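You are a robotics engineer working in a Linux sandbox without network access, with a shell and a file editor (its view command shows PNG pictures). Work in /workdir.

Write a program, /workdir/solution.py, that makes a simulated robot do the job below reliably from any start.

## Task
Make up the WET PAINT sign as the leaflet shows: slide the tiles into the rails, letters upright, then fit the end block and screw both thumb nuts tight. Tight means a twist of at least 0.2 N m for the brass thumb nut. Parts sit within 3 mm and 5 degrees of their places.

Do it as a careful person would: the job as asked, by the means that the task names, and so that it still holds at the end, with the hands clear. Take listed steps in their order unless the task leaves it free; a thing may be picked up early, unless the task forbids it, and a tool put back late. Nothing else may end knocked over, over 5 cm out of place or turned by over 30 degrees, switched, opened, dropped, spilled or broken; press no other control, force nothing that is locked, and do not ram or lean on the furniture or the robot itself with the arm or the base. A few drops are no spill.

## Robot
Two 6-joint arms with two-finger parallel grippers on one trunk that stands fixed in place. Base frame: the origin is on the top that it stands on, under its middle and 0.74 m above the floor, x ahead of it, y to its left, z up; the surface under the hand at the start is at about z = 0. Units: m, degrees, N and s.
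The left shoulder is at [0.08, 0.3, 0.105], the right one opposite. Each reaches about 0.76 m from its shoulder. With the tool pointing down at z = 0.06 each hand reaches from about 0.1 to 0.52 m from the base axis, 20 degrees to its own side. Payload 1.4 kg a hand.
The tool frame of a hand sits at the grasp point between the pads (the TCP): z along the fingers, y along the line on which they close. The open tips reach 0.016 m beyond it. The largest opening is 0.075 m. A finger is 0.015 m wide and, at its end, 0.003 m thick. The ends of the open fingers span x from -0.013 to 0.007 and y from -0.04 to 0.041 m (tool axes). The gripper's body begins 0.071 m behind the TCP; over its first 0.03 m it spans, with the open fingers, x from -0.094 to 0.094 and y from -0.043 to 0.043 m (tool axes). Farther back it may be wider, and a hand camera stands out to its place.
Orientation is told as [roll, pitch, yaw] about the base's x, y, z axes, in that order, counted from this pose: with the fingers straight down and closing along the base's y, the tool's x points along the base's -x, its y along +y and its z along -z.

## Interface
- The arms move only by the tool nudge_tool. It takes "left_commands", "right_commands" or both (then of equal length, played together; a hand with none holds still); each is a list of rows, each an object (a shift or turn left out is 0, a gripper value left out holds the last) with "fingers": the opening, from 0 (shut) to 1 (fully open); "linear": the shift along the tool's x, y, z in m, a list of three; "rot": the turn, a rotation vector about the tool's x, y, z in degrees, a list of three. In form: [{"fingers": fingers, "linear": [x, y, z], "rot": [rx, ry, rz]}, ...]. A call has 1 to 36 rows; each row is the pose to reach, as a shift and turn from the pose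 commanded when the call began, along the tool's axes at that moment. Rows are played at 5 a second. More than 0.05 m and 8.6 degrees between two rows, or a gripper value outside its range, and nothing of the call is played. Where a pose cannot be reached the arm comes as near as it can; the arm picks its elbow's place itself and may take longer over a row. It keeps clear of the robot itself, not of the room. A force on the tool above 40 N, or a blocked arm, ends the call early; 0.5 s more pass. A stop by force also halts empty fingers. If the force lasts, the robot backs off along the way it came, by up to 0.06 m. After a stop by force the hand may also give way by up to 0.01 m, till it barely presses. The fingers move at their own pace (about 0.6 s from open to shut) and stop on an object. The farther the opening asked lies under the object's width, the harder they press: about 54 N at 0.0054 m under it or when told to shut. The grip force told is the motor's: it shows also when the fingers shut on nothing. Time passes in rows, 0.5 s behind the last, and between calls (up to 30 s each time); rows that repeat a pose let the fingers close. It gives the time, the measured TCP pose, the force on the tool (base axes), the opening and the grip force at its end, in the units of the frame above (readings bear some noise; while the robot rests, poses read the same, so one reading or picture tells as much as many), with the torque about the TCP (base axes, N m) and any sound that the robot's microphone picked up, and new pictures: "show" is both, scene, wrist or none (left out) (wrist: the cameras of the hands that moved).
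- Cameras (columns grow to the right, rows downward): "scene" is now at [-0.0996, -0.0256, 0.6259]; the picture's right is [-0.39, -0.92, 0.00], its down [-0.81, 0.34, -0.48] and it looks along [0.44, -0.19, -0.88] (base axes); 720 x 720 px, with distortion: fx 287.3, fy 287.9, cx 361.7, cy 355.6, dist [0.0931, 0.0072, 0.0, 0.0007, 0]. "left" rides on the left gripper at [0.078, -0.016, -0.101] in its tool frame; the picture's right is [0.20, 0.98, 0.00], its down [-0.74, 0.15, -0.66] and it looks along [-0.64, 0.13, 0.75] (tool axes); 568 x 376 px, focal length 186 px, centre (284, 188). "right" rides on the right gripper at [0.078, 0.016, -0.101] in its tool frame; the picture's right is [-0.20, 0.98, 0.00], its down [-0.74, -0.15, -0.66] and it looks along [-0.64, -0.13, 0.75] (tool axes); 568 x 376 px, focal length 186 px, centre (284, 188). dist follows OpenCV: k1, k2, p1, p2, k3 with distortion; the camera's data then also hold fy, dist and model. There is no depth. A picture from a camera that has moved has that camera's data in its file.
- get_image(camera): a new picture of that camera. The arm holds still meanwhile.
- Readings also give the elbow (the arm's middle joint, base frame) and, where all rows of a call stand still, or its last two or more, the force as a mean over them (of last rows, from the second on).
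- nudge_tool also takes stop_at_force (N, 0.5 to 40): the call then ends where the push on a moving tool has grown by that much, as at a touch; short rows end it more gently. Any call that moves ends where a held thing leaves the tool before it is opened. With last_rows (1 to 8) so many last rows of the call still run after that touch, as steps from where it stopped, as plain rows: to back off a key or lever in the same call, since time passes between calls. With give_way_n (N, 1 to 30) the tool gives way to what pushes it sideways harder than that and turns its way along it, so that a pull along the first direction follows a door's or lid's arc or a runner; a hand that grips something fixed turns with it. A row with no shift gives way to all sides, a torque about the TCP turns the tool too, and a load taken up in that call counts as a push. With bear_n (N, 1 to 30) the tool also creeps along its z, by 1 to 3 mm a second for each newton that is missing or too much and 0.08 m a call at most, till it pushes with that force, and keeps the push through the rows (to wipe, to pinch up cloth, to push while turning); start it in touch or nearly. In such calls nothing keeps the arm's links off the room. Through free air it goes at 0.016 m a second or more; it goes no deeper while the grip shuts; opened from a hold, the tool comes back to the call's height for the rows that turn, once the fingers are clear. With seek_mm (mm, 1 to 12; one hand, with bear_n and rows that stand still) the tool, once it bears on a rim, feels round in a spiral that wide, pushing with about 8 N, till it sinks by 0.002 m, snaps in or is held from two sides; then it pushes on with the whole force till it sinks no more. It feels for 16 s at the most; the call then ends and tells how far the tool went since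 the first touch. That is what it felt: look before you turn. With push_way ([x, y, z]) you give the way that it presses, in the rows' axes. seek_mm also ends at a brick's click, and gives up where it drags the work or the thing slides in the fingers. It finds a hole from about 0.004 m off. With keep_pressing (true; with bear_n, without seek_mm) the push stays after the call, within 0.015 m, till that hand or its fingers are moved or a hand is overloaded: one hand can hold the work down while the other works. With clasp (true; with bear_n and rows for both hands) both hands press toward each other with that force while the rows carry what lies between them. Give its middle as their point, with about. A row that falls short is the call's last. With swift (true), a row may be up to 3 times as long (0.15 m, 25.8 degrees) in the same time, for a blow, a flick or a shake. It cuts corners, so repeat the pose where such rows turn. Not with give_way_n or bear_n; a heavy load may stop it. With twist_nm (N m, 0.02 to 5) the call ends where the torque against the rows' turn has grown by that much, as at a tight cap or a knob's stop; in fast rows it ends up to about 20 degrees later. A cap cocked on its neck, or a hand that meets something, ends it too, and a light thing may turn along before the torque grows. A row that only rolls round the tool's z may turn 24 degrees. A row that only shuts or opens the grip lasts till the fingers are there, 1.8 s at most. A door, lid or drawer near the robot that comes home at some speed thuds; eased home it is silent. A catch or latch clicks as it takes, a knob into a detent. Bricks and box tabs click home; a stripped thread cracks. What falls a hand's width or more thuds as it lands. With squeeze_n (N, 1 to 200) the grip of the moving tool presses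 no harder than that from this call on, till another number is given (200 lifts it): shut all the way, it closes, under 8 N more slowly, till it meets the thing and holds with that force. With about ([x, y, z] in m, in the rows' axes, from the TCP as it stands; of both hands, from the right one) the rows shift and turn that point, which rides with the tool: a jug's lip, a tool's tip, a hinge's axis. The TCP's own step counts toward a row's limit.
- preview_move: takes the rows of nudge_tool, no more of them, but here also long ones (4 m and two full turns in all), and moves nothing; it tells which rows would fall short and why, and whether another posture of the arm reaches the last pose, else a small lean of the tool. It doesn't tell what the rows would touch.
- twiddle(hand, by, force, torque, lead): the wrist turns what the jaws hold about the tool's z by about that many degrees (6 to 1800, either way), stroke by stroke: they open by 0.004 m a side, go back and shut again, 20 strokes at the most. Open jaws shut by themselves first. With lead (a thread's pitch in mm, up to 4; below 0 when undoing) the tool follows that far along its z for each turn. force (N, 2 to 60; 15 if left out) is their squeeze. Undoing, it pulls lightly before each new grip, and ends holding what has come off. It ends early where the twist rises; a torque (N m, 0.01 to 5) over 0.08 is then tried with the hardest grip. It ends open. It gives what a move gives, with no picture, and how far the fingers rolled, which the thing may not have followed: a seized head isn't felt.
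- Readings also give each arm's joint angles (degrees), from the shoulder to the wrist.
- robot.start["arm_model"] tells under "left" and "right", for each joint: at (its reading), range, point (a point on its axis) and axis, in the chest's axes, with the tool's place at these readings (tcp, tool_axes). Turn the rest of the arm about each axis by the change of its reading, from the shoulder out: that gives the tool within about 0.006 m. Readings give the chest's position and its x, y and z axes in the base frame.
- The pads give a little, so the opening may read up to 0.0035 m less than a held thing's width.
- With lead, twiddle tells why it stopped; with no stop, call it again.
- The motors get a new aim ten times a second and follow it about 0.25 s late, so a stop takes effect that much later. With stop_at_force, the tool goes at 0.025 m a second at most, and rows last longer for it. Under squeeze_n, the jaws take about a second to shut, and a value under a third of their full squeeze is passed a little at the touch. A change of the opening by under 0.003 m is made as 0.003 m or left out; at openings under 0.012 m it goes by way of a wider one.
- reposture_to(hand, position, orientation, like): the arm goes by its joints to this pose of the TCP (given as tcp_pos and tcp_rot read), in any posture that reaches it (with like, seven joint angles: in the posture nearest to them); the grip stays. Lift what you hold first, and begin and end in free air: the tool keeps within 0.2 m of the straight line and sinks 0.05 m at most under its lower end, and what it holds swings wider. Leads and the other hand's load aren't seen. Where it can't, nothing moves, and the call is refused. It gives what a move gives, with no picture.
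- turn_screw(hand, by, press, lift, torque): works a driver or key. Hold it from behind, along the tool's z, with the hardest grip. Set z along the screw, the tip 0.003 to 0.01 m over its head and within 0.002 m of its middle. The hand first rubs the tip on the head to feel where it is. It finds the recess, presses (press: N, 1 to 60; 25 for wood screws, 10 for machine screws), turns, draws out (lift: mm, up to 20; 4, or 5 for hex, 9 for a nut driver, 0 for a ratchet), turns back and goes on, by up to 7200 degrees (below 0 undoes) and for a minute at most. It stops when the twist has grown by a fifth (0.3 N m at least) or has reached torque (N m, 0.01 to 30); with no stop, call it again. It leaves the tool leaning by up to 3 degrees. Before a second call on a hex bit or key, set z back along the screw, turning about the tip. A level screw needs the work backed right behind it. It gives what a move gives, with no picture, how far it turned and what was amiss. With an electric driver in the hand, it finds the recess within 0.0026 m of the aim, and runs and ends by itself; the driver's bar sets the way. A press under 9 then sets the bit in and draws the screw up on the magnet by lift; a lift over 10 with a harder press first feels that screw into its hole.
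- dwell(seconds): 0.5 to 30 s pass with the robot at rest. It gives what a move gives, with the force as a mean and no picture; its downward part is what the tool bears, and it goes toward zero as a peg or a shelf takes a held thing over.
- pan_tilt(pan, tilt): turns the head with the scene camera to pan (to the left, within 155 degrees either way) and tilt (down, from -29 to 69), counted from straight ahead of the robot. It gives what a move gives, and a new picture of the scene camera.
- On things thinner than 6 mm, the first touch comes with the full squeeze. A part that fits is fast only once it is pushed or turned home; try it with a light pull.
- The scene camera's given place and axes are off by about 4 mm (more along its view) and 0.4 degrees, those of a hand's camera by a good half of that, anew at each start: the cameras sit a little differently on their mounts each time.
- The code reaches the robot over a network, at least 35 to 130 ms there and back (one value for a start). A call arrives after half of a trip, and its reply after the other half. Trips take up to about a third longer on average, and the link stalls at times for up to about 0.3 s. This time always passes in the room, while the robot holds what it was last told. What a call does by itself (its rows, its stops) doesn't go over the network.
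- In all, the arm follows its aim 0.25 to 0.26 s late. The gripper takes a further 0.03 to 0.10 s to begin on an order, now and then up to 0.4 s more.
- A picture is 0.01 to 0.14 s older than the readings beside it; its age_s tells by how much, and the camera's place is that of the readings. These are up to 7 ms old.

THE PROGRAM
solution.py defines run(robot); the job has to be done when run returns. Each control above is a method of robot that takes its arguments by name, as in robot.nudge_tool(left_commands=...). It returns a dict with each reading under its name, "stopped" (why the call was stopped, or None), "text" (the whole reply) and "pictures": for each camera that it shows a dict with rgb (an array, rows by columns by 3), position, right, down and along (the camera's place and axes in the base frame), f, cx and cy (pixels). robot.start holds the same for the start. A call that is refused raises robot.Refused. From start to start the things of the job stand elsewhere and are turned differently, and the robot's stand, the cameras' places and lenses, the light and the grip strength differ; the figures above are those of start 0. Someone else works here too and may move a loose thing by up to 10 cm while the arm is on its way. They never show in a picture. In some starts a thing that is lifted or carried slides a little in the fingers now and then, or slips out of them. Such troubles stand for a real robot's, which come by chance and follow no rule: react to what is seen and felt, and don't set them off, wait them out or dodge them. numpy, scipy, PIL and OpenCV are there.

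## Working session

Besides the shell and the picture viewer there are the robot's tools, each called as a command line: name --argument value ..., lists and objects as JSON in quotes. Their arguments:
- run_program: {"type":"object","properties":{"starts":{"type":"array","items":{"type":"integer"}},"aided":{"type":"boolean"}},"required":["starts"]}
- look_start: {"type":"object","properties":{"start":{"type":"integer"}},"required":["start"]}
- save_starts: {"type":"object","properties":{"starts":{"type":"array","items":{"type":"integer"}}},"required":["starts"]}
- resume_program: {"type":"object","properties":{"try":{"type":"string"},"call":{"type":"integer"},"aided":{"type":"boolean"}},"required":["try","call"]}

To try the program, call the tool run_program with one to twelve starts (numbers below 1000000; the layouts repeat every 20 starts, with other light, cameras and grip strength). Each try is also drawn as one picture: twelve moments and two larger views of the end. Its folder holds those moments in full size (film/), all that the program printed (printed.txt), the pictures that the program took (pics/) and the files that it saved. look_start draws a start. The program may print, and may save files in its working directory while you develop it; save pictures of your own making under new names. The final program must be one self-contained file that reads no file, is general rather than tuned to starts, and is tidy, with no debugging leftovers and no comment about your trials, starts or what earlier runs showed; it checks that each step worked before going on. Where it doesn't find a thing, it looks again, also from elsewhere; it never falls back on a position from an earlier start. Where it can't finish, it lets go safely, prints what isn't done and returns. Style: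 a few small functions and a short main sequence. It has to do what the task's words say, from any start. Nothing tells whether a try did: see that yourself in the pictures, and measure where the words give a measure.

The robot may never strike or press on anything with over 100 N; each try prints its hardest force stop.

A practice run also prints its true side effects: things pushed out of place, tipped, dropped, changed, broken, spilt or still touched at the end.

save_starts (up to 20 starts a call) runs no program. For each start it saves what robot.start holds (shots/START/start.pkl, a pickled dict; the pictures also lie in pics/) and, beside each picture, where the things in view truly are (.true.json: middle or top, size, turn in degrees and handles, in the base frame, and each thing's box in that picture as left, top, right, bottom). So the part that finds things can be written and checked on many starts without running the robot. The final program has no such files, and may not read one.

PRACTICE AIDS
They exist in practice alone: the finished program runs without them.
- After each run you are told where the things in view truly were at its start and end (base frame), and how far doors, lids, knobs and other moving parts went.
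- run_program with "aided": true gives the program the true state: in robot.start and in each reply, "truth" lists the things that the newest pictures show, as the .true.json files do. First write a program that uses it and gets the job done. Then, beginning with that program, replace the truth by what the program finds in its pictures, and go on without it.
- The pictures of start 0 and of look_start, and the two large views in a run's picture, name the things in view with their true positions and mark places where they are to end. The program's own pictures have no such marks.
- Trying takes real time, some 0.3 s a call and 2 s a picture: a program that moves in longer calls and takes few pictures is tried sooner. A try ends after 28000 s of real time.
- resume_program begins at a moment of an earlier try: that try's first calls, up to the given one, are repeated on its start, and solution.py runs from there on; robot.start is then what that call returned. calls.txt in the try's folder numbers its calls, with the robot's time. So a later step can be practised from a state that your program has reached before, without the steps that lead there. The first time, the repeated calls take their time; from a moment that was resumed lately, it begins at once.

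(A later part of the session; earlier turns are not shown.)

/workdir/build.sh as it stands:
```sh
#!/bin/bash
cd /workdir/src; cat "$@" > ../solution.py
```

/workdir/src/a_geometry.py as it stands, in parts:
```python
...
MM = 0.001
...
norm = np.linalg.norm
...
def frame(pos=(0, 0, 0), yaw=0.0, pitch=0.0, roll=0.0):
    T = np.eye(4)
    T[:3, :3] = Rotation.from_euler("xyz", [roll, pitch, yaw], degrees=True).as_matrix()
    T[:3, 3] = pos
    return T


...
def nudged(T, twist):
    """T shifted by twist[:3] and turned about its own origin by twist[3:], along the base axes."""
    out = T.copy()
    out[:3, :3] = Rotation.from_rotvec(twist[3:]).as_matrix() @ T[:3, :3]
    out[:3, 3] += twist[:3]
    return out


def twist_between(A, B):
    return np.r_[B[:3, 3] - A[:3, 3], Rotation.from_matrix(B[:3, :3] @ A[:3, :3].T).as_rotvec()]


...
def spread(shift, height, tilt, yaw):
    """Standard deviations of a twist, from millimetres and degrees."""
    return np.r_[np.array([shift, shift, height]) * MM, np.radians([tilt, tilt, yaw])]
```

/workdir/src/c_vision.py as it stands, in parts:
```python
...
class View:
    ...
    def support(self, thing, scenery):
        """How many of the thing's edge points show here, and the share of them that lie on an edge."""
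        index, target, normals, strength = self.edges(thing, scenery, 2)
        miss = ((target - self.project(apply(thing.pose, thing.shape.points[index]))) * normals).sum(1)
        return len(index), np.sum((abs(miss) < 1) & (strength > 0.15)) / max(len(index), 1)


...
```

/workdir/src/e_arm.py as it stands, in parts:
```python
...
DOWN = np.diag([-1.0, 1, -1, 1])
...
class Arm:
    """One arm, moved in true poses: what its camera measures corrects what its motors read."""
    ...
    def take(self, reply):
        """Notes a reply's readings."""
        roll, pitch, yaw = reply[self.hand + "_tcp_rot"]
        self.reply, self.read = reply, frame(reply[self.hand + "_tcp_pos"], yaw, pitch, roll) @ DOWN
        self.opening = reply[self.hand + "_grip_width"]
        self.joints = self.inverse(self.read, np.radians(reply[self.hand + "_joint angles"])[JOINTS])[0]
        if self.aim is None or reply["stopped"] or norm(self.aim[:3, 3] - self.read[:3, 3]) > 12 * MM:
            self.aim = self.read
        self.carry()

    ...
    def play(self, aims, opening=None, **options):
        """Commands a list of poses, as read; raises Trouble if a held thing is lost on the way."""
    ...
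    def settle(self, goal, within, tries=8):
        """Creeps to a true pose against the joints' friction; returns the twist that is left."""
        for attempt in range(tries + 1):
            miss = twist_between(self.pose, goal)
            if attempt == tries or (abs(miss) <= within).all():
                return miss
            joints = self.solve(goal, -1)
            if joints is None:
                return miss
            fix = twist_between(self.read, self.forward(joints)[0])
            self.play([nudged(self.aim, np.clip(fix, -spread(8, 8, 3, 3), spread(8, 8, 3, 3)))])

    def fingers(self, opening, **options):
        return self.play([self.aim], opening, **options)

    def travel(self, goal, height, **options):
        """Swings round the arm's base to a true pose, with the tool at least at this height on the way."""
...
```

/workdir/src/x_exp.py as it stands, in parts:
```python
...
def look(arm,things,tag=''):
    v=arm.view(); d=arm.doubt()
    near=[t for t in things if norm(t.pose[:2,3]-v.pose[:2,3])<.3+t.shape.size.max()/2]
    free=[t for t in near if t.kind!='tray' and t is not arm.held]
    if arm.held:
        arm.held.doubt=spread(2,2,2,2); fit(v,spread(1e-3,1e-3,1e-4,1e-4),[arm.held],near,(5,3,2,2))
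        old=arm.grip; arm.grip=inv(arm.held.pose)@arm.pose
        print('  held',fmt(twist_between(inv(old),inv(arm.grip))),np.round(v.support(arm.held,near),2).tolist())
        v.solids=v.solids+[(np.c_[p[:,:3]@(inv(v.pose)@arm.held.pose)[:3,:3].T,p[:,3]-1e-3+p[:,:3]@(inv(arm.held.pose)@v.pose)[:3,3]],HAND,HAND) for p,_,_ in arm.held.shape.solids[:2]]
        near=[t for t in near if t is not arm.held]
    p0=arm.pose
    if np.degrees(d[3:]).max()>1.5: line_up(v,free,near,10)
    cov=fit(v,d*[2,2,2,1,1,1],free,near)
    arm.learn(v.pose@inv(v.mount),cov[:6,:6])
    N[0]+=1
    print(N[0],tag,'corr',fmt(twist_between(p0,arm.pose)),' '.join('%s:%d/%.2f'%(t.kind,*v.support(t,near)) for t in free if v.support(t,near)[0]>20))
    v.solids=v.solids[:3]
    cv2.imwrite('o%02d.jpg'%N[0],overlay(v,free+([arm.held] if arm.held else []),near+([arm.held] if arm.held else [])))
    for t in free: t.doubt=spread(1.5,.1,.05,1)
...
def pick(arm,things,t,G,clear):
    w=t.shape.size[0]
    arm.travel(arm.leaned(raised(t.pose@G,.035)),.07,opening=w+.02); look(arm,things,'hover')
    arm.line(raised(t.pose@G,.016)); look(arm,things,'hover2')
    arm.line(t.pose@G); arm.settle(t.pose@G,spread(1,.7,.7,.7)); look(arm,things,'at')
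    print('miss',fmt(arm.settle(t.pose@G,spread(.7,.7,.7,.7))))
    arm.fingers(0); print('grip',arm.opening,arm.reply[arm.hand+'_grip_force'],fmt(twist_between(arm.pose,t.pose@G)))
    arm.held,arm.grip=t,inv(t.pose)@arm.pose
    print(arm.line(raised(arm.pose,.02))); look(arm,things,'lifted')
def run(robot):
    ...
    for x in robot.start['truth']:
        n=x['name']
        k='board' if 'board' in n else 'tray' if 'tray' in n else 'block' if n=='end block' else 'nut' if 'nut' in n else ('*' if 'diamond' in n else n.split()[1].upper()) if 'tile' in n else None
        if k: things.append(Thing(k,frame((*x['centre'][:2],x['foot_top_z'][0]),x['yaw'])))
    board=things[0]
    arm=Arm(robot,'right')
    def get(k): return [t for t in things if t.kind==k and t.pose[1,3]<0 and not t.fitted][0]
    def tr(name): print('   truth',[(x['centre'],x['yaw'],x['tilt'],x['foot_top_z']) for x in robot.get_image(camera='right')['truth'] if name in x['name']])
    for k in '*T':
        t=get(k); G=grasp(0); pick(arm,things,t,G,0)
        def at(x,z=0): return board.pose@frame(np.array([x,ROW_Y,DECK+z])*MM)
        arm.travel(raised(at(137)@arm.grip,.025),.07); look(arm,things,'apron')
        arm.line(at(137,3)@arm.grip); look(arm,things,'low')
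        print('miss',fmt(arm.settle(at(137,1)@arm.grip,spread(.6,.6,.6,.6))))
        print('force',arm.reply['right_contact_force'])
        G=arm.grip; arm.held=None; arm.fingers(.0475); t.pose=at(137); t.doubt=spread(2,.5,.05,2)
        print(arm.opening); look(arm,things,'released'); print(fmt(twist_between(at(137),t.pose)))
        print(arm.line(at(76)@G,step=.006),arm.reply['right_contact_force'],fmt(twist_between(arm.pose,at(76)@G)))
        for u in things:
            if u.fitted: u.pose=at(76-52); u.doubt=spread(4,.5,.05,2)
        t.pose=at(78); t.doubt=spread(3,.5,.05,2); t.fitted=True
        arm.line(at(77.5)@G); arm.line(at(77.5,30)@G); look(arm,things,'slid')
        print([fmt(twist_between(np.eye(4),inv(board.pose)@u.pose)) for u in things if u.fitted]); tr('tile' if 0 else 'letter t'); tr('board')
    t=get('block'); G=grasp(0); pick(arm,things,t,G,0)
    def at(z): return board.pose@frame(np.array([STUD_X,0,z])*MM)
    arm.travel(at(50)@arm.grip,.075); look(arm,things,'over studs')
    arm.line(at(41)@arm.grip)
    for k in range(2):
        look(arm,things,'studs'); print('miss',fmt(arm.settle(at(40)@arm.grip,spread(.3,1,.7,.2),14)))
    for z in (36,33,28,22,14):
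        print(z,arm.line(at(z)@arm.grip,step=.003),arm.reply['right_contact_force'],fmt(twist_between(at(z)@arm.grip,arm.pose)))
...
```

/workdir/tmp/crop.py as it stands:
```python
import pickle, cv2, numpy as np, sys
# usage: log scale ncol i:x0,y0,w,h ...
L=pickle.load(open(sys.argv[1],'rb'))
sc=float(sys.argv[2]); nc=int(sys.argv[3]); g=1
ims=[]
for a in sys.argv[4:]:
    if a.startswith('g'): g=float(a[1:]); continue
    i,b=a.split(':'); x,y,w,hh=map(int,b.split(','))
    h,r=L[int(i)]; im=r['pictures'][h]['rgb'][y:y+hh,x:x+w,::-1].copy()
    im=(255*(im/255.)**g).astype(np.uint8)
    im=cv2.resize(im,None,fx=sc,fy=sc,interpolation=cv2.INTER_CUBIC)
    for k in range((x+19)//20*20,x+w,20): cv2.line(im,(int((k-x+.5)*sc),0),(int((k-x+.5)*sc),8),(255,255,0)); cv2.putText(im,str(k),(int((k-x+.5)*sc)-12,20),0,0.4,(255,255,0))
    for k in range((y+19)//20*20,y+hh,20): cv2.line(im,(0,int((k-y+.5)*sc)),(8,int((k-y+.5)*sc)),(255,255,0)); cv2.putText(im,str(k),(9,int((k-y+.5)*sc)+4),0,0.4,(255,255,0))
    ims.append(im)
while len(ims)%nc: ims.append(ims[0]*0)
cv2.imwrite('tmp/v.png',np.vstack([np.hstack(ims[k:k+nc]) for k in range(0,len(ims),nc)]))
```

```bash
cd /workdir; head -62 runs/007_start13/printed.txt | cut -c1-190; cat > tmp/o.py <<'E'
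import cv2,sys,numpy as np,glob
run=glob.glob(f'/workdir/runs/{sys.argv[1]}*')[0]; sc=float(sys.argv[2]); nc=int(sys.argv[3]); ims=[]; crop=None
for a in sys.argv[4:]:
    if ',' in a: crop=[int(v)*2 for v in a.split(',')]; continue
    im=cv2.imread(sorted(glob.glob(f'{run}/o{int(a):02d}.*')+glob.glob(f'{run}/o{int(a):03d}.*'))[0])
    if crop: im=im[crop[1]:crop[1]+crop[3],crop[0]:crop[0]+crop[2]]
    im=cv2.resize(im,None,fx=sc,fy=sc,interpolation=cv2.INTER_AREA if sc<1 else cv2.INTER_NEAREST); cv2.putText(im,a,(5,22),0,0.7,(0,255,255),2); ims.append(im)
while len(ims)%nc: ims.append(ims[0]*0)
cv2.imwrite('/workdir/tmp/v.png',np.vstack([np.hstack(ims[k:k+nc]) for k in range(0,len(ims),nc)]))
E
python3 tmp/o.py 007 0.6 3 100,20,380,250 3 6 8 9 10 11 12 13 15
```

```text
1 hover corr [ 1.  -1.8  3.8 -0.1 -2.5 -3.1] board:62/0.89 W:46/0.83 *:123/0.97 A:162/0.98 T:169/0.83 block:138/0.87 nut:23/0.87
2 hover2 corr [-0.6 -0.8 -0.2 -0.1  0.1 -0.1] board:60/0.80 *:123/0.95 A:154/0.97 T:159/0.86 block:114/0.88 nut:27/0.78
3 at corr [-0.3  0.   0.5  0.1 -0.1 -0.1] board:42/0.86 *:123/0.97 A:154/0.92 T:149/0.89 block:113/0.81 nut:22/0.86
miss [-0.1 -0.4 -0.4  0.   0.2 -0.2]
grip 0.043 53.9 [-0.1 -1.  -0.8 -0.1  0.1 -0.6]
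None
  held [ 0.5  0.1 -0.7  0.1 -0.2 -0.3] [95.0, 0.84]
4 lifted corr [ 1.9  0.7 -1.1 -0.1 -0.2  0.3] board:62/0.76 W:49/1.00 A:157/0.95 T:169/0.87 block:98/0.99 nut:24/0.88
  held [ 0.   0.8 -0.1 -0.1  0.4  0.1] [87.0, 0.97]
5 apron corr [-3.4  3.7 -0.8 -0.4 -0.2 -0.3] board:188/0.80 W:183/0.93 A:162/0.97 T:154/0.88 block:86/0.86
  held [-0.1 -0.   0.3  0.2 -0.1 -0. ] [90.0, 0.97]
6 low corr [-0.8  1.  -0.5 -0.1  0.1  0.2] board:179/0.83 W:160/0.97 A:156/0.99 T:169/0.93 block:53/0.96
miss [-0.5  0.4  0.3 -0.  -0.  -0.2]
force [-1.7, 0.3, -0.6]
0.0471
7 released corr [ 0.2 -1.5 -0.3 -0.  -0.1 -0.2] board:176/0.81 W:147/0.96 *:92/0.87 A:156/0.96 T:169/0.93 block:50/0.92
[ 1.  -1.5  0.3  0.  -0.   0. ]
None [-2.3, -0.9, -0.2] [-1.6  3.  -1.2  0.   0.5 -0.2]
8 slid corr [ 0.2  0.7 -1.3 -0.1 -0.2  0. ] board:258/0.87 W:159/0.94 *:100/1.00 A:149/0.95 T:169/0.93 block:42/0.98
[array([80.3, 36.3, 13.4,  0. ,  0. ,  0.2])]
   truth [([0.28, 0.194, 0.011], -92.0, 0, [0.004, 0.018]), ([0.364, -0.347, 0.011], -98.0, 0, [0.004, 0.018])]
   truth [([0.352, -0.094, 0.019], -88.0, 0, [0.0, 0.038])]
9 hover corr [ 0.4 -1.3  2.4  0.2  0.1  0.1] board:114/0.92 W:198/0.98 *:104/0.83 A:60/0.77 T:151/0.95 block:73/1.00 nut:49/0.76
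10 hover2 corr [-0.4 -0.6 -0.1  0.  -0.  -0.1] board:99/0.87 W:186/0.98 *:76/0.74 A:55/0.76 T:151/0.96 block:120/0.66 nut:50/0.72
11 at corr [ 1.7 -0.6  5.9  0.  -0.9 -0.1] board:93/0.84 W:178/0.93 *:64/0.70 A:51/0.67 T:151/0.97 block:118/0.67 nut:50/0.66
miss [  1.   -0.5 -12.5  -0.3  -0.2  -0. ]
grip 0.0429 53.7 [ -0.3  -9.1 -12.2  -2.9  -0.    0.3]
None
  held [ 1.8 -0.1  1.6 -0.3  0.4  1. ] [116.0, 0.18]
12 lifted corr [-2.6  0.4 -5.5  0.1  0.7  0. ] board:108/0.83 W:189/0.95 *:95/0.78 block:126/0.62 nut:50/0.70
  held [ 1.3  1.1 -0.2  0.2 -1.5 -0.1] [112.0, 0.21]
13 apron corr [-1.2 -5.5 -3.2 -0.5  0.3 -0. ] board:100/0.80 W:91/0.00 *:110/0.81 A:163/0.05 block:123/0.00
  held [ 0.1  0.  -0.1  0.1 -0.3  0.3] [116.0, 0.16]
14 low corr [-3.6  0.9 -1.1 -0.4  0.1 -1.2] board:199/0.48 W:173/0.10 *:70/0.11 A:158/0.01 block:59/0.00
miss [-1.2  1.4  0.2  0.2  0.2 -0. ]
force [3.7, 1.2, 0.3]
0.0479
15 released corr [-2.   1.3  0.7  0.6 -0.  -0.1] board:209/0.48 W:191/0.13 *:87/0.09 A:162/0.01 T:132/0.05 block:40/0.00
[-2.3 -0.5 -0.1 -0.  -0.  -0.3]
None [-8.0, -5.8, -2.3] [ 0.2  5.  -0.7  0.6 -0.3  0.1]
16 slid corr [ 0.2 -0.9 -1.6  0.  -0.1 -0.6] board:280/0.51 W:176/0.18 *:97/0.16 A:154/0.01 T:127/0.06 block:22/0.00
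[array([24. , 36.4, 13.1,  0. , -0. , -0.8]), array([78.4, 36.4, 13. ,  0. , -0. ,  1.3])]
   truth [([0.28, 0.194, 0.011], -92.0, 0, [0.004, 0.018]), ([0.405, -0.177, 0.021], -105.0, 0, [0.014, 0.028])]
   truth [([0.351, -0.056, 0.019], -84.0, 0, [0.0, 0.038])]
17 hover corr [-4.1  0.1 -1.1 -0.   0.1  0.3] W:188/0.05 A:56/0.00 block:172/0.01
18 hover2 corr [-0.3 -0.8 -1.1 -0.   0.  -0.2] W:169/0.03 A:55/0.00 block:165/0.01
19 at corr [ 0.6 -0.7 -1.4  0.   0.  -0.3] W:168/0.07 A:48/0.00 block:163/0.01
miss [-0.1  0.3  1.  -0.  -0.   0. ]
grip 0.0 42.1 [ 1.8 -0.2  2.6 -0.2 -0.3 -0.2]
None
  held [ 0.   0.1 -0.   0.  -0.  -0.1] [101.0, 0.03]
20 lifted corr [ 1.3  2.4 -1.6 -0.   0.  -0. ] W:170/0.05 A:176/0.02
  held [-0.1 -0.4  0.  -0.1  0.   0.2] [94.0, 0.02]
21 over studs corr [-5.   3.4  4.1  0.2 -0.4 -0.6] board:231/0.65 W:181/0.16 *:113/0.24 A:161/0.01 T:116/0.09
  held [-0.6 -0.3  0.1 -0.   0.1  0.3] [101.0, 0.03]
22 studs corr [-0.9  2.4 -0.4 -0.2 -0.2 -0.1] board:208/0.67 W:178/0.13 *:114/0.25 A:162/0.01 T:132/0.12
miss [-0.1  0.1  0.4  0.  -0.  -0.1]
  held [-0.  -0.1  0.  -0.  -0.   0.3] [101.0, 0.03]
23 studs corr [-1.   1.8  0.3 -0.   0.1 -0.2] board:210/0.64 W:178/0.13 *:114/0.26 A:162/0.02 T:110/0.15
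miss [ 0.2 -0.2  0.5  0.  -0.2  0.2]
36 None [-0.6, 0.3, 1.0] [ 3.2  0.4  1.   0.3 -0.3 -0.1]
33 None [0.4, 1.1, -0.3] [ 2.6 -0.5 -0.9  0.3 -0.  -0.1]
```

View /workdir/tmp/v.png

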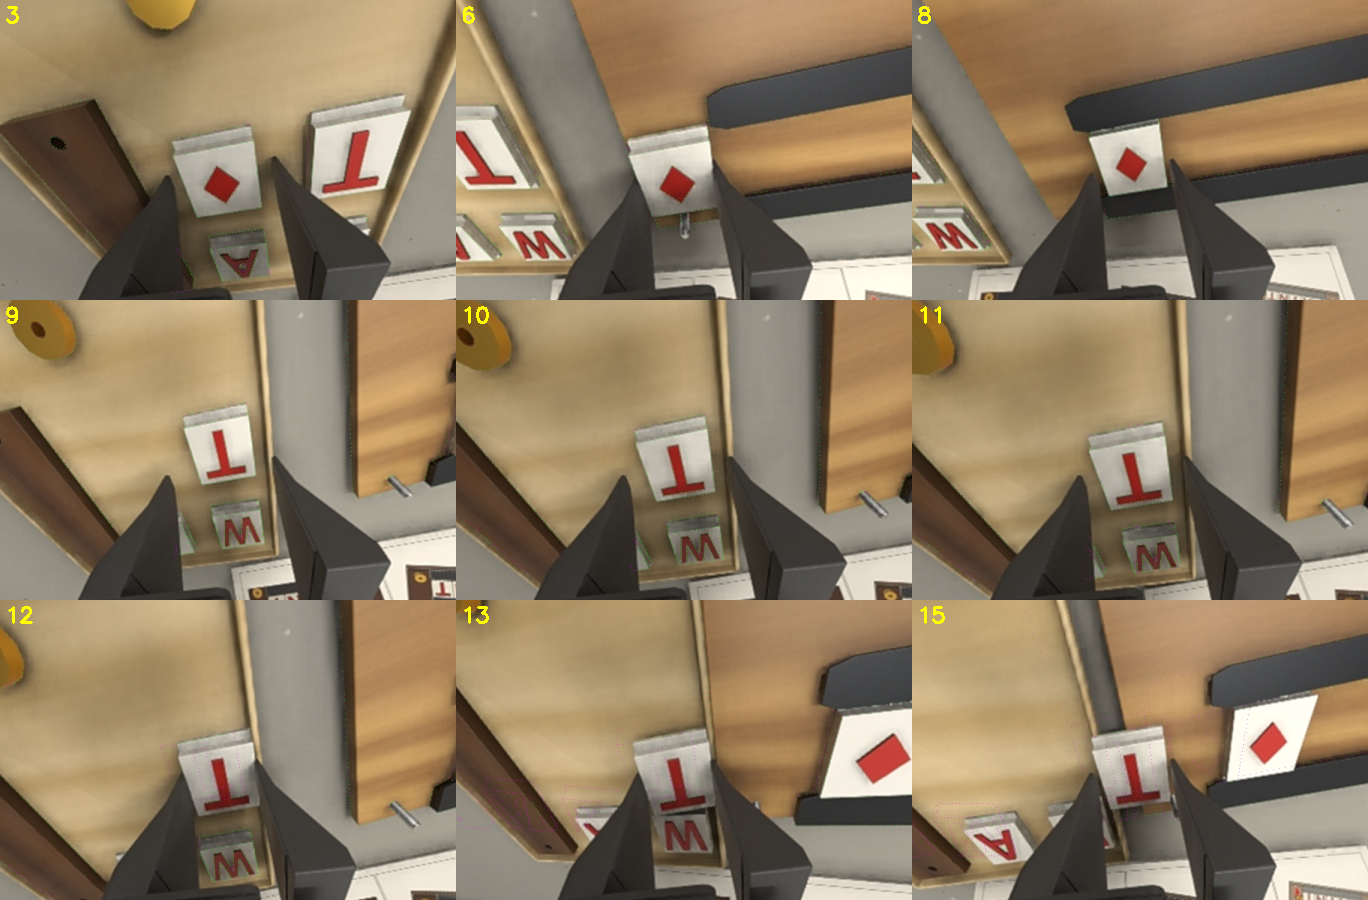

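```bash
cd /workdir; ls runs/007_start13/film; awk 'NR>=36 && NR<=75' runs/007_start13/calls.txt | tr '\n' ';'; python3 - <<'E'
import cv2,glob,numpy as np
f=sorted(glob.glob('/workdir/runs/007_start13/film/*'))
ims=[cv2.imread(x) for x in f[2:6]]
print(ims[0].shape)
ims=[cv2.resize(i,(600,int(600*i.shape[0]/i.shape[1]))) for i in ims]
cv2.imwrite('/workdir/tmp/v.png',np.vstack([np.hstack(ims[:2]),np.hstack(ims[2:])]))
E
```

```text
00_0s.png
01_11s.png
02_29s.png
03_40s.png
04_51s.png
05_70s.png
06_82s.png
07_99s.png
08_112s.png
09_128s.png
10_150s.png
11_223s.png
36 35.4 s nudge_tool;37 36.2 s nudge_tool;38 36.9 s nudge_tool;39 37.7 s nudge_tool;40 38.5 s nudge_tool;41 38.5 s get_image;42 39.9 s nudge_tool;43 40.8 s nudge_tool;44 41.5 s nudge_tool;45 42.2 s nudge_tool;46 43.0 s nudge_tool;47 43.8 s nudge_tool;48 44.5 s nudge_tool;49 45.2 s nudge_tool;50 46.7 s nudge_tool;51 47.6 s nudge_tool;52 47.7 s get_image;53 50.7 s nudge_tool;54 50.8 s get_image;55 52.6 s nudge_tool;56 52.6 s get_image;57 54.1 s nudge_tool;58 54.8 s nudge_tool;59 55.6 s nudge_tool;60 56.3 s nudge_tool;61 57.1 s nudge_tool;62 57.9 s nudge_tool;63 58.6 s nudge_tool;64 59.4 s nudge_tool;65 60.3 s nudge_tool;66 60.3 s get_image;67 63.9 s nudge_tool;68 64.7 s nudge_tool;69 65.7 s nudge_tool;70 65.7 s get_image;71 66.6 s get_image;72 66.6 s get_image;73 70.4 s nudge_tool;74 70.5 s get_image;75 71.6 s nudge_tool;(400, 640, 3)
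```

View /workdir/tmp/v.png

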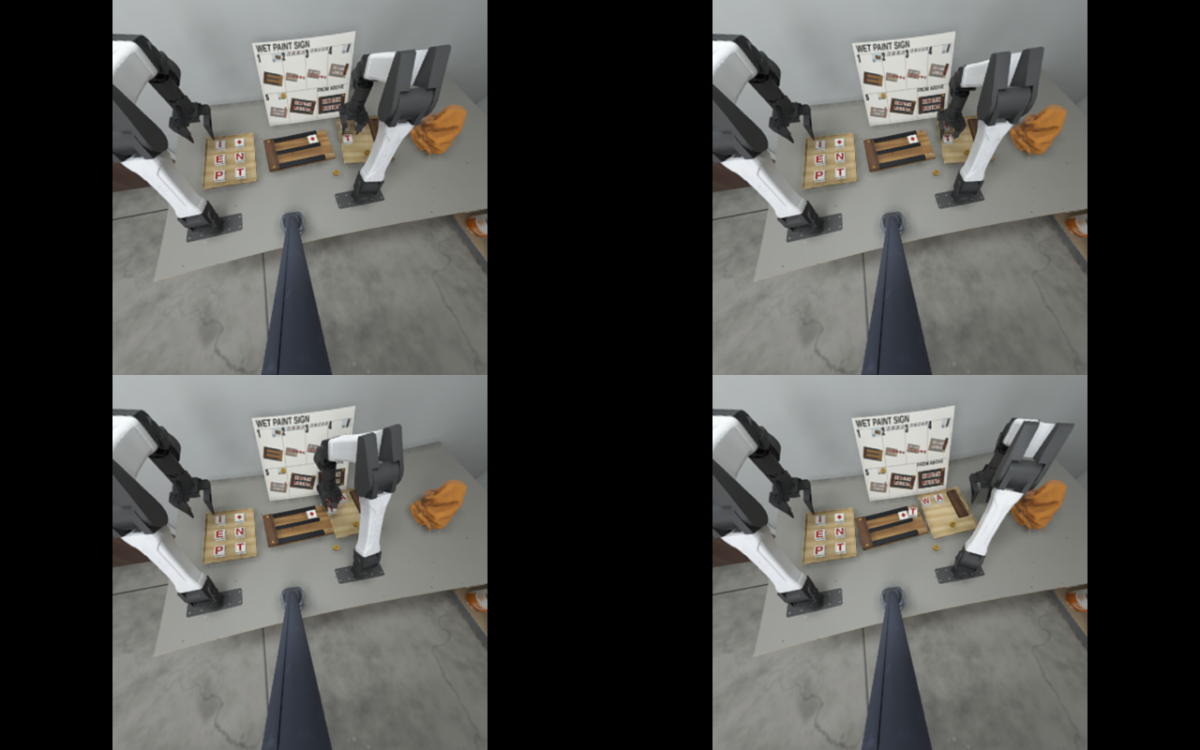

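```bash
cd /workdir; python3 - <<'E'
s=open('src/e_arm.py').read()
s=s.replace("""        if self.aim is None or reply["stopped"] or norm(self.aim[:3, 3] - self.read[:3, 3]) > 12 * MM:""","""        if self.aim is None or reply["stopped"]:""")
s=s.replace("""            self.play([nudged(self.aim, np.clip(fix, -spread(8, 8, 3, 3), spread(8, 8, 3, 3)))])""","""            lead = twist_between(self.read, self.aim) + fix
            self.play([nudged(self.read, np.clip(lead, -spread(7, 6, 2.5, 2.5), spread(7, 6, 2.5, 2.5)))])""")
open('src/e_arm.py','w').write(s)
s=open('src/x_exp.py').read()
s=s.replace("for k in '*T':","""left=Arm(robot,'left'); left.travel(frame((.3,.06,.09),-90)@DOWN,.1)
    LOG=[]
    for yaw,op in ((0,.075),(90,.075),(90,.03),(90,0),(0,0)):
        arm.travel(frame((.33,-.06,.06),yaw)@DOWN,.07,opening=op); arm.fingers(op); LOG.append(('left',robot.get_image(camera='left'))); LOG.append(('right',robot.get_image(camera='right')))
    pickle.dump(LOG,open('log.pkl','wb'))
    left.travel(frame((.3,.35,.09),0)@DOWN,.1)
    for k in '*A':""").replace("opening=w+.02","opening=w+.014")
s=s.replace("""' '.join('%s:%d/%.2f'%(t.kind,*v.support(t,near)) for t in free if v.support(t,near)[0]>20))""","""' '.join('%s:%d/%.2f'%(t.kind,*v.support(t,near)) for t in free if v.support(t,near)[0]>20 and (v.support(t,near)[1]<.7 or t.kind=='board')))""")
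s=s.replace("tr('tile' if 0 else 'letter t')","tr('diamond')")
s+="""
    import builtins
"""
open('src/x_exp.py','w').write(s)
E
cat > src/y_quiet.py <<'E'

_run=run
def run(robot):
    import contextlib,traceback
    with open('out.txt','w') as f, contextlib.redirect_stdout(f):
        try: _run(robot)
        except Exception: traceback.print_exc(file=f)
E
./build.sh a_geometry.py b_parts.py c_vision.py e_arm.py x_exp.py y_quiet.py
```

```text
(no output)
```

run_program --starts '[13]' --aided true

```text
start 13: the program ran to its end; ended at 437 s after 186 calls; force stops 0; side effects: none; picture: runs/008_start13/film.png
truly, at the start (base frame, m): railed sign board middle [0.352, -0.094, 0.019], turned -88.0 degrees; diamond tile middle [0.452, 0.188, 0.011], turned -92.0 degrees; letter w tile middle [0.449, -0.359, 0.011], turned -98.0 degrees; letter e tile middle [0.369, 0.281, 0.011], turned -92.0 degrees; letter t tile middle [0.28, 0.194, 0.011], turned -92.0 degrees; diamond tile middle [0.353, -0.421, 0.011], turned -98.0 degrees; letter p tile middle [0.283, 0.284, 0.011], turned -92.0 degrees; letter a tile middle [0.439, -0.433, 0.011], turned -98.0 degrees; letter i tile middle [0.455, 0.278, 0.011], turned -92.0 degrees; letter n tile middle [0.366, 0.191, 0.011], turned -92.0 degrees; letter t tile middle [0.364, -0.347, 0.011], turned -98.0 degrees; end block middle [0.372, -0.502, 0.01], turned -98.0 degrees; brass thumb nut middle [0.191, -0.237, 0.007], turned 44.0 degrees; brass thumb nut middle [0.264, -0.411, 0.011], turned 82.0 degrees; tile tray middle [0.368, 0.236, 0.007], turned -92.0 degrees; end block tray middle [0.353, -0.424, 0.007], turned -98.0 degrees
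truly, at the end (base frame, m): railed sign board middle [0.352, -0.094, 0.019], turned -88.0 degrees; diamond tile middle [0.452, 0.188, 0.011], turned -92.0 degrees; letter w tile middle [0.449, -0.359, 0.011], turned -98.0 degrees; letter e tile middle [0.369, 0.281, 0.011], turned -92.0 degrees; letter t tile middle [0.28, 0.194, 0.011], turned -92.0 degrees; diamond tile middle [0.39, -0.122, 0.021], turned -88.0 degrees; letter p tile middle [0.283, 0.284, 0.011], turned -92.0 degrees; letter a tile middle [0.391, -0.173, 0.021], turned -88.0 degrees; letter i tile middle [0.455, 0.278, 0.011], turned -92.0 degrees; letter n tile middle [0.366, 0.191, 0.011], turned -92.0 degrees; letter t tile middle [0.364, -0.347, 0.011], turned -98.0 degrees; end block middle [0.356, -0.23, 0.02], turned -88.0 degrees; brass thumb nut middle [0.431, -0.228, 0.039], turned -43.0 degrees; brass thumb nut middle [0.264, -0.411, 0.011], turned 82.0 degrees; wet paint sign leaflet middle [0.627, -0.185, 0.133], turned -92.0 degrees; tile tray middle [0.368, 0.236, 0.007], turned -92.0 degrees
```

```bash
cd /workdir; tail -n +20 runs/008_start13/out.txt | cut -c1-200;  python3 tmp/crop.py runs/008_start13/log.pkl 3 3 g0.6 0:230,110,170,150 2:230,110,170,150 6:230,110,170,150
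```

```text
[array([81. , 36.2, 13.5,  0. ,  0. , -0.2])]
   truth [([0.452, 0.188, 0.011], -92.0, 0, [0.004, 0.018]), ([0.392, -0.173, 0.021], -88.0, 0, [0.014, 0.028])]
   truth [([0.352, -0.094, 0.019], -88.0, 0, [0.0, 0.038])]
9 hover corr [-1.4 -1.1 -0.8  0.2 -0.1 -0.1] 
10 hover2 corr [ 0.2 -1.  -0.4  0.1  0.1 -0. ] 
11 at corr [ 0.1 -0.2 -0.1  0.  -0.  -0. ] 
miss [ 0.2  0.3 -0.2 -0.   0.  -0. ]
grip 0.043 54.1 [-0.6 -0.2 -0.5  0.1  0.1 -0.1]
None
  held [-0.5 -0.1 -0.7  0.5 -0.3 -0.1] [134.0, 0.89]
12 lifted corr [ 0.6  0.5 -0.2 -0.1 -0.1 -0. ] 
  held [ 0.4  0.4 -0.3 -0.3  0.5  0. ] [127.0, 0.94]
13 apron corr [-1.9  2.5  1.1 -0.4 -0.1  0. ] board:178/0.97
  held [-0.  -0.2  0.1  0.1  0.1 -0. ] [132.0, 0.98]
14 low corr [-0.5  1.7 -0.2  0.   0.1  0.2] board:178/0.96
miss [-0.6  0.3 -0.1  0.1  0.2 -0.2]
force [0.7, 0.8, 1.7]
0.0471
15 released corr [ 0.3 -0.6  0.1  0.  -0.1 -0.1] board:164/0.90
[ 1.1 -1.   0.4  0.  -0.   0.2]
None [-1.7, -1.8, 0.1] [-2.1  3.  -2.2  0.4  0.8  0.2]
16 slid corr [ 0.  -0.1 -1.6 -0.2 -0.1 -0.1] board:246/0.95
[array([29.6, 36.3, 13.3,  0. ,  0. , -0.4]), array([80.7, 36. , 13.6,  0. ,  0. , -0.4])]
   truth [([0.452, 0.188, 0.011], -92.0, 0, [0.004, 0.018]), ([0.39, -0.122, 0.021], -88.0, 0, [0.014, 0.028])]
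   truth [([0.352, -0.094, 0.019], -88.0, 0, [0.0, 0.038])]
17 hover corr [ 0.  -2.2 -0.6  0.6 -0.4  0.1] 
18 hover2 corr [-1.2 -0.9 -0.4  0.1 -0.1 -0.2] 
19 at corr [ 0.2  0.2  0.4 -0.1 -0.  -0. ] block:165/0.70
miss [-0.3 -0.4 -0.2  0.2  0.2  0.1]
grip 0.0481 53.7 [-0.4 -0.9 -0.2  0.4 -0.  -0.2]
None
  held [ 0.3  0.7  0.   0.4  0.2 -0.1] [133.0, 0.69]
20 lifted corr [ 0.7 -0.5  0.1 -0.2  0.1  0.1] 
  held [ 0.5  0.2 -0.1 -0.   0.2  0.1] [131.0, 0.9]
21 over studs corr [-1.2  1.9  2.  -0.4  0.  -0. ] board:203/0.97
  held [-0.7  0.1 -0.4 -0.4 -0.1  0. ] [131.0, 0.9]
22 studs corr [-0.7  1.3 -0.  -0.  -0.   0.3] board:185/0.98
miss [-0.8 -1.1  0.4 -0.1  0.2 -0. ]
  held [ 0.1 -0.3 -0.1  0.2 -0.  -0.1] [131.0, 0.9]
23 studs corr [ 0.8 -1.2 -0.3 -0.  -0.1 -0.2] board:178/0.97
miss [-0.6 -0.3 -0.3 -0.  -0.   0. ]
36 None [1.0, 1.0, 1.2] [ 0.5  0.5  1.8 -0.1  0.  -0.2]
33 None [-0.2, 0.0, 0.2] [ 0.6  0.8 -0.3 -0.1 -0.1 -0.2]
  held [ 0.3 -0.3  0.4  0.3  0.   0.1] [136.0, 0.88]
24 on studs corr [-0.5  0.6  0.3 -0.   0.  -0. ] board:169/0.96
28 None [4.8, 2.6, 0.8] [ 0.2  0.1  0.  -0.3 -0.  -0.4]
22 None [-0.3, -0.6, 1.1] [ 0.3  1.2  0.5 -0.3  0.2 -0.2]
14 None [2.6, 0.4, 7.8] [ 0.5  0.4  7.4 -0.3  0.1 -0.3]
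  held [-0.3  0.5 -0.3  0.1 -0.  -0. ] [114.0, 0.83]
25 down corr [-0.3  0.   0.1  0.   0.   0.1] board:159/0.94
[ 0.4  1.1  8.7 -0.4  0.1 -0.2]
26 block corr [ 1.3 -0.6 -0.4  0.1 -0.1 -0.1] board:221/0.94 block:122/0.57
[ 0.3  0.2  0.2 -0.  -0.   0.1]
   truth [([0.358, -0.229, 0.02], -88.0, 0, [0.014, 0.026]), ([0.353, -0.424, 0.007], -98.0, 0, [0.0, 0.013])]
   truth [([0.352, -0.094, 0.019], -88.0, 0, [0.0, 0.038])]
27 hover corr [-1.7  0.4  6.8 -0.3 -0.3  0.1] board:366/0.90
28 hover2 corr [-0.4 -0.2 -0.2 -0.1  0.   0.1] board:300/0.89
29 at corr [ 0.7  0.3 -0.4 -0.  -0.   0. ] board:262/0.90
miss [ 0.4  0.3  0.2 -0.2  0.2 -0.1]
grip 0.0253 53.4 [ 0.8 -0.1  0.  -0.4  0.  -0.2]
None
  held [ 0.3  0.  -0.2  0.  -0.2 -0. ] [30.0, 0.6]
30 lifted corr [ 0.4 -0.   0.   0.  -0.2 -0.2] board:310/0.92
  held [0.  0.1 0.1 0.1 0.2 0. ] [30.0, 0.83]
31 over stud corr [-2.7  2.5 -5.7  0.   0.3  0.1] board:93/0.97 block:56/0.64
  held [ 0.5 -0.1 -0.3  0.1  0.1  0. ] [28.0, 1.0]
32 stud corr [-0.3  0.  -0.3  0.1  0.1 -0. ] board:86/0.97 block:63/0.70
miss [ 0.3  0.  -0.6  0.   0.2 -0.1]
  held [-0.2  0.2 -0.2  0.   0.2  0. ] [27.0, 0.74]
33 stud corr [ 0.2 -0.9 -0.   0.  -0.1 -0.1] board:84/0.96 block:67/0.67
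miss [0.3 0.  0.6 0.1 0.1 0. ]
37 None [7.7, 2.4, 2.7] [ 0.8 -1.2  0.6 -0.2 -0.1 -0.3]
35 None [2.4, 0.4, 1.6] [ 0.5  0.1  2.2 -0.1  0.  -0.1]
33 None [5.0, 1.5, 2.2] [ 0.2 -0.6  3.8  0.   0.1 -0.2]
  held [0.5 0.1 0.1 0.1 0.1 0. ] [30.0, 1.0]
34 on stud corr [-0.2  0.5  0.1 -0.   0.1  0.1] board:85/0.96 block:66/0.68
   truth [([0.432, -0.228, 0.044], 44.0, 0, [0.036, 0.051])]
None 218.6 ['fingers rolled: 93.0', 'strokes: 5'] [   0.1    2.5  -10.1    1.     2.1 -115.1]
   truth [([0.432, -0.227, 0.039], -44.0, 0, [0.032, 0.046])]
   truth [([0.352, -0.094, 0.019], -88.0, 0, [0.0, 0.038])]
None 286.7 ['fingers rolled: 3.0', 'strokes: 3'] [  -1.7    1.    -9.8    0.5    2.2 -115.2]
   truth [([0.431, -0.227, 0.039], -43.0, 0, [0.032, 0.046])]
   truth [([0.352, -0.094, 0.019], -88.0, 0, [0.0, 0.038])]
None 360.8 ['fingers rolled: 3.0', 'strokes: 3'] [  -3.    -3.1   -9.5    1.     2.3 -116. ]
   truth [([0.431, -0.227, 0.039], -41.0, 0, [0.032, 0.046])]
   truth [([0.352, -0.094, 0.019], -88.0, 0, [0.0, 0.038])]
None 437.2 ['fingers rolled: 3.0', 'strokes: 3'] [  -5.    -5.2   -5.1    1.6    0.8 -110. ]
   truth [([0.431, -0.228, 0.039], -43.0, 0, [0.032, 0.046])]
   truth [([0.352, -0.094, 0.019], -88.0, 0, [0.0, 0.038])]
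```

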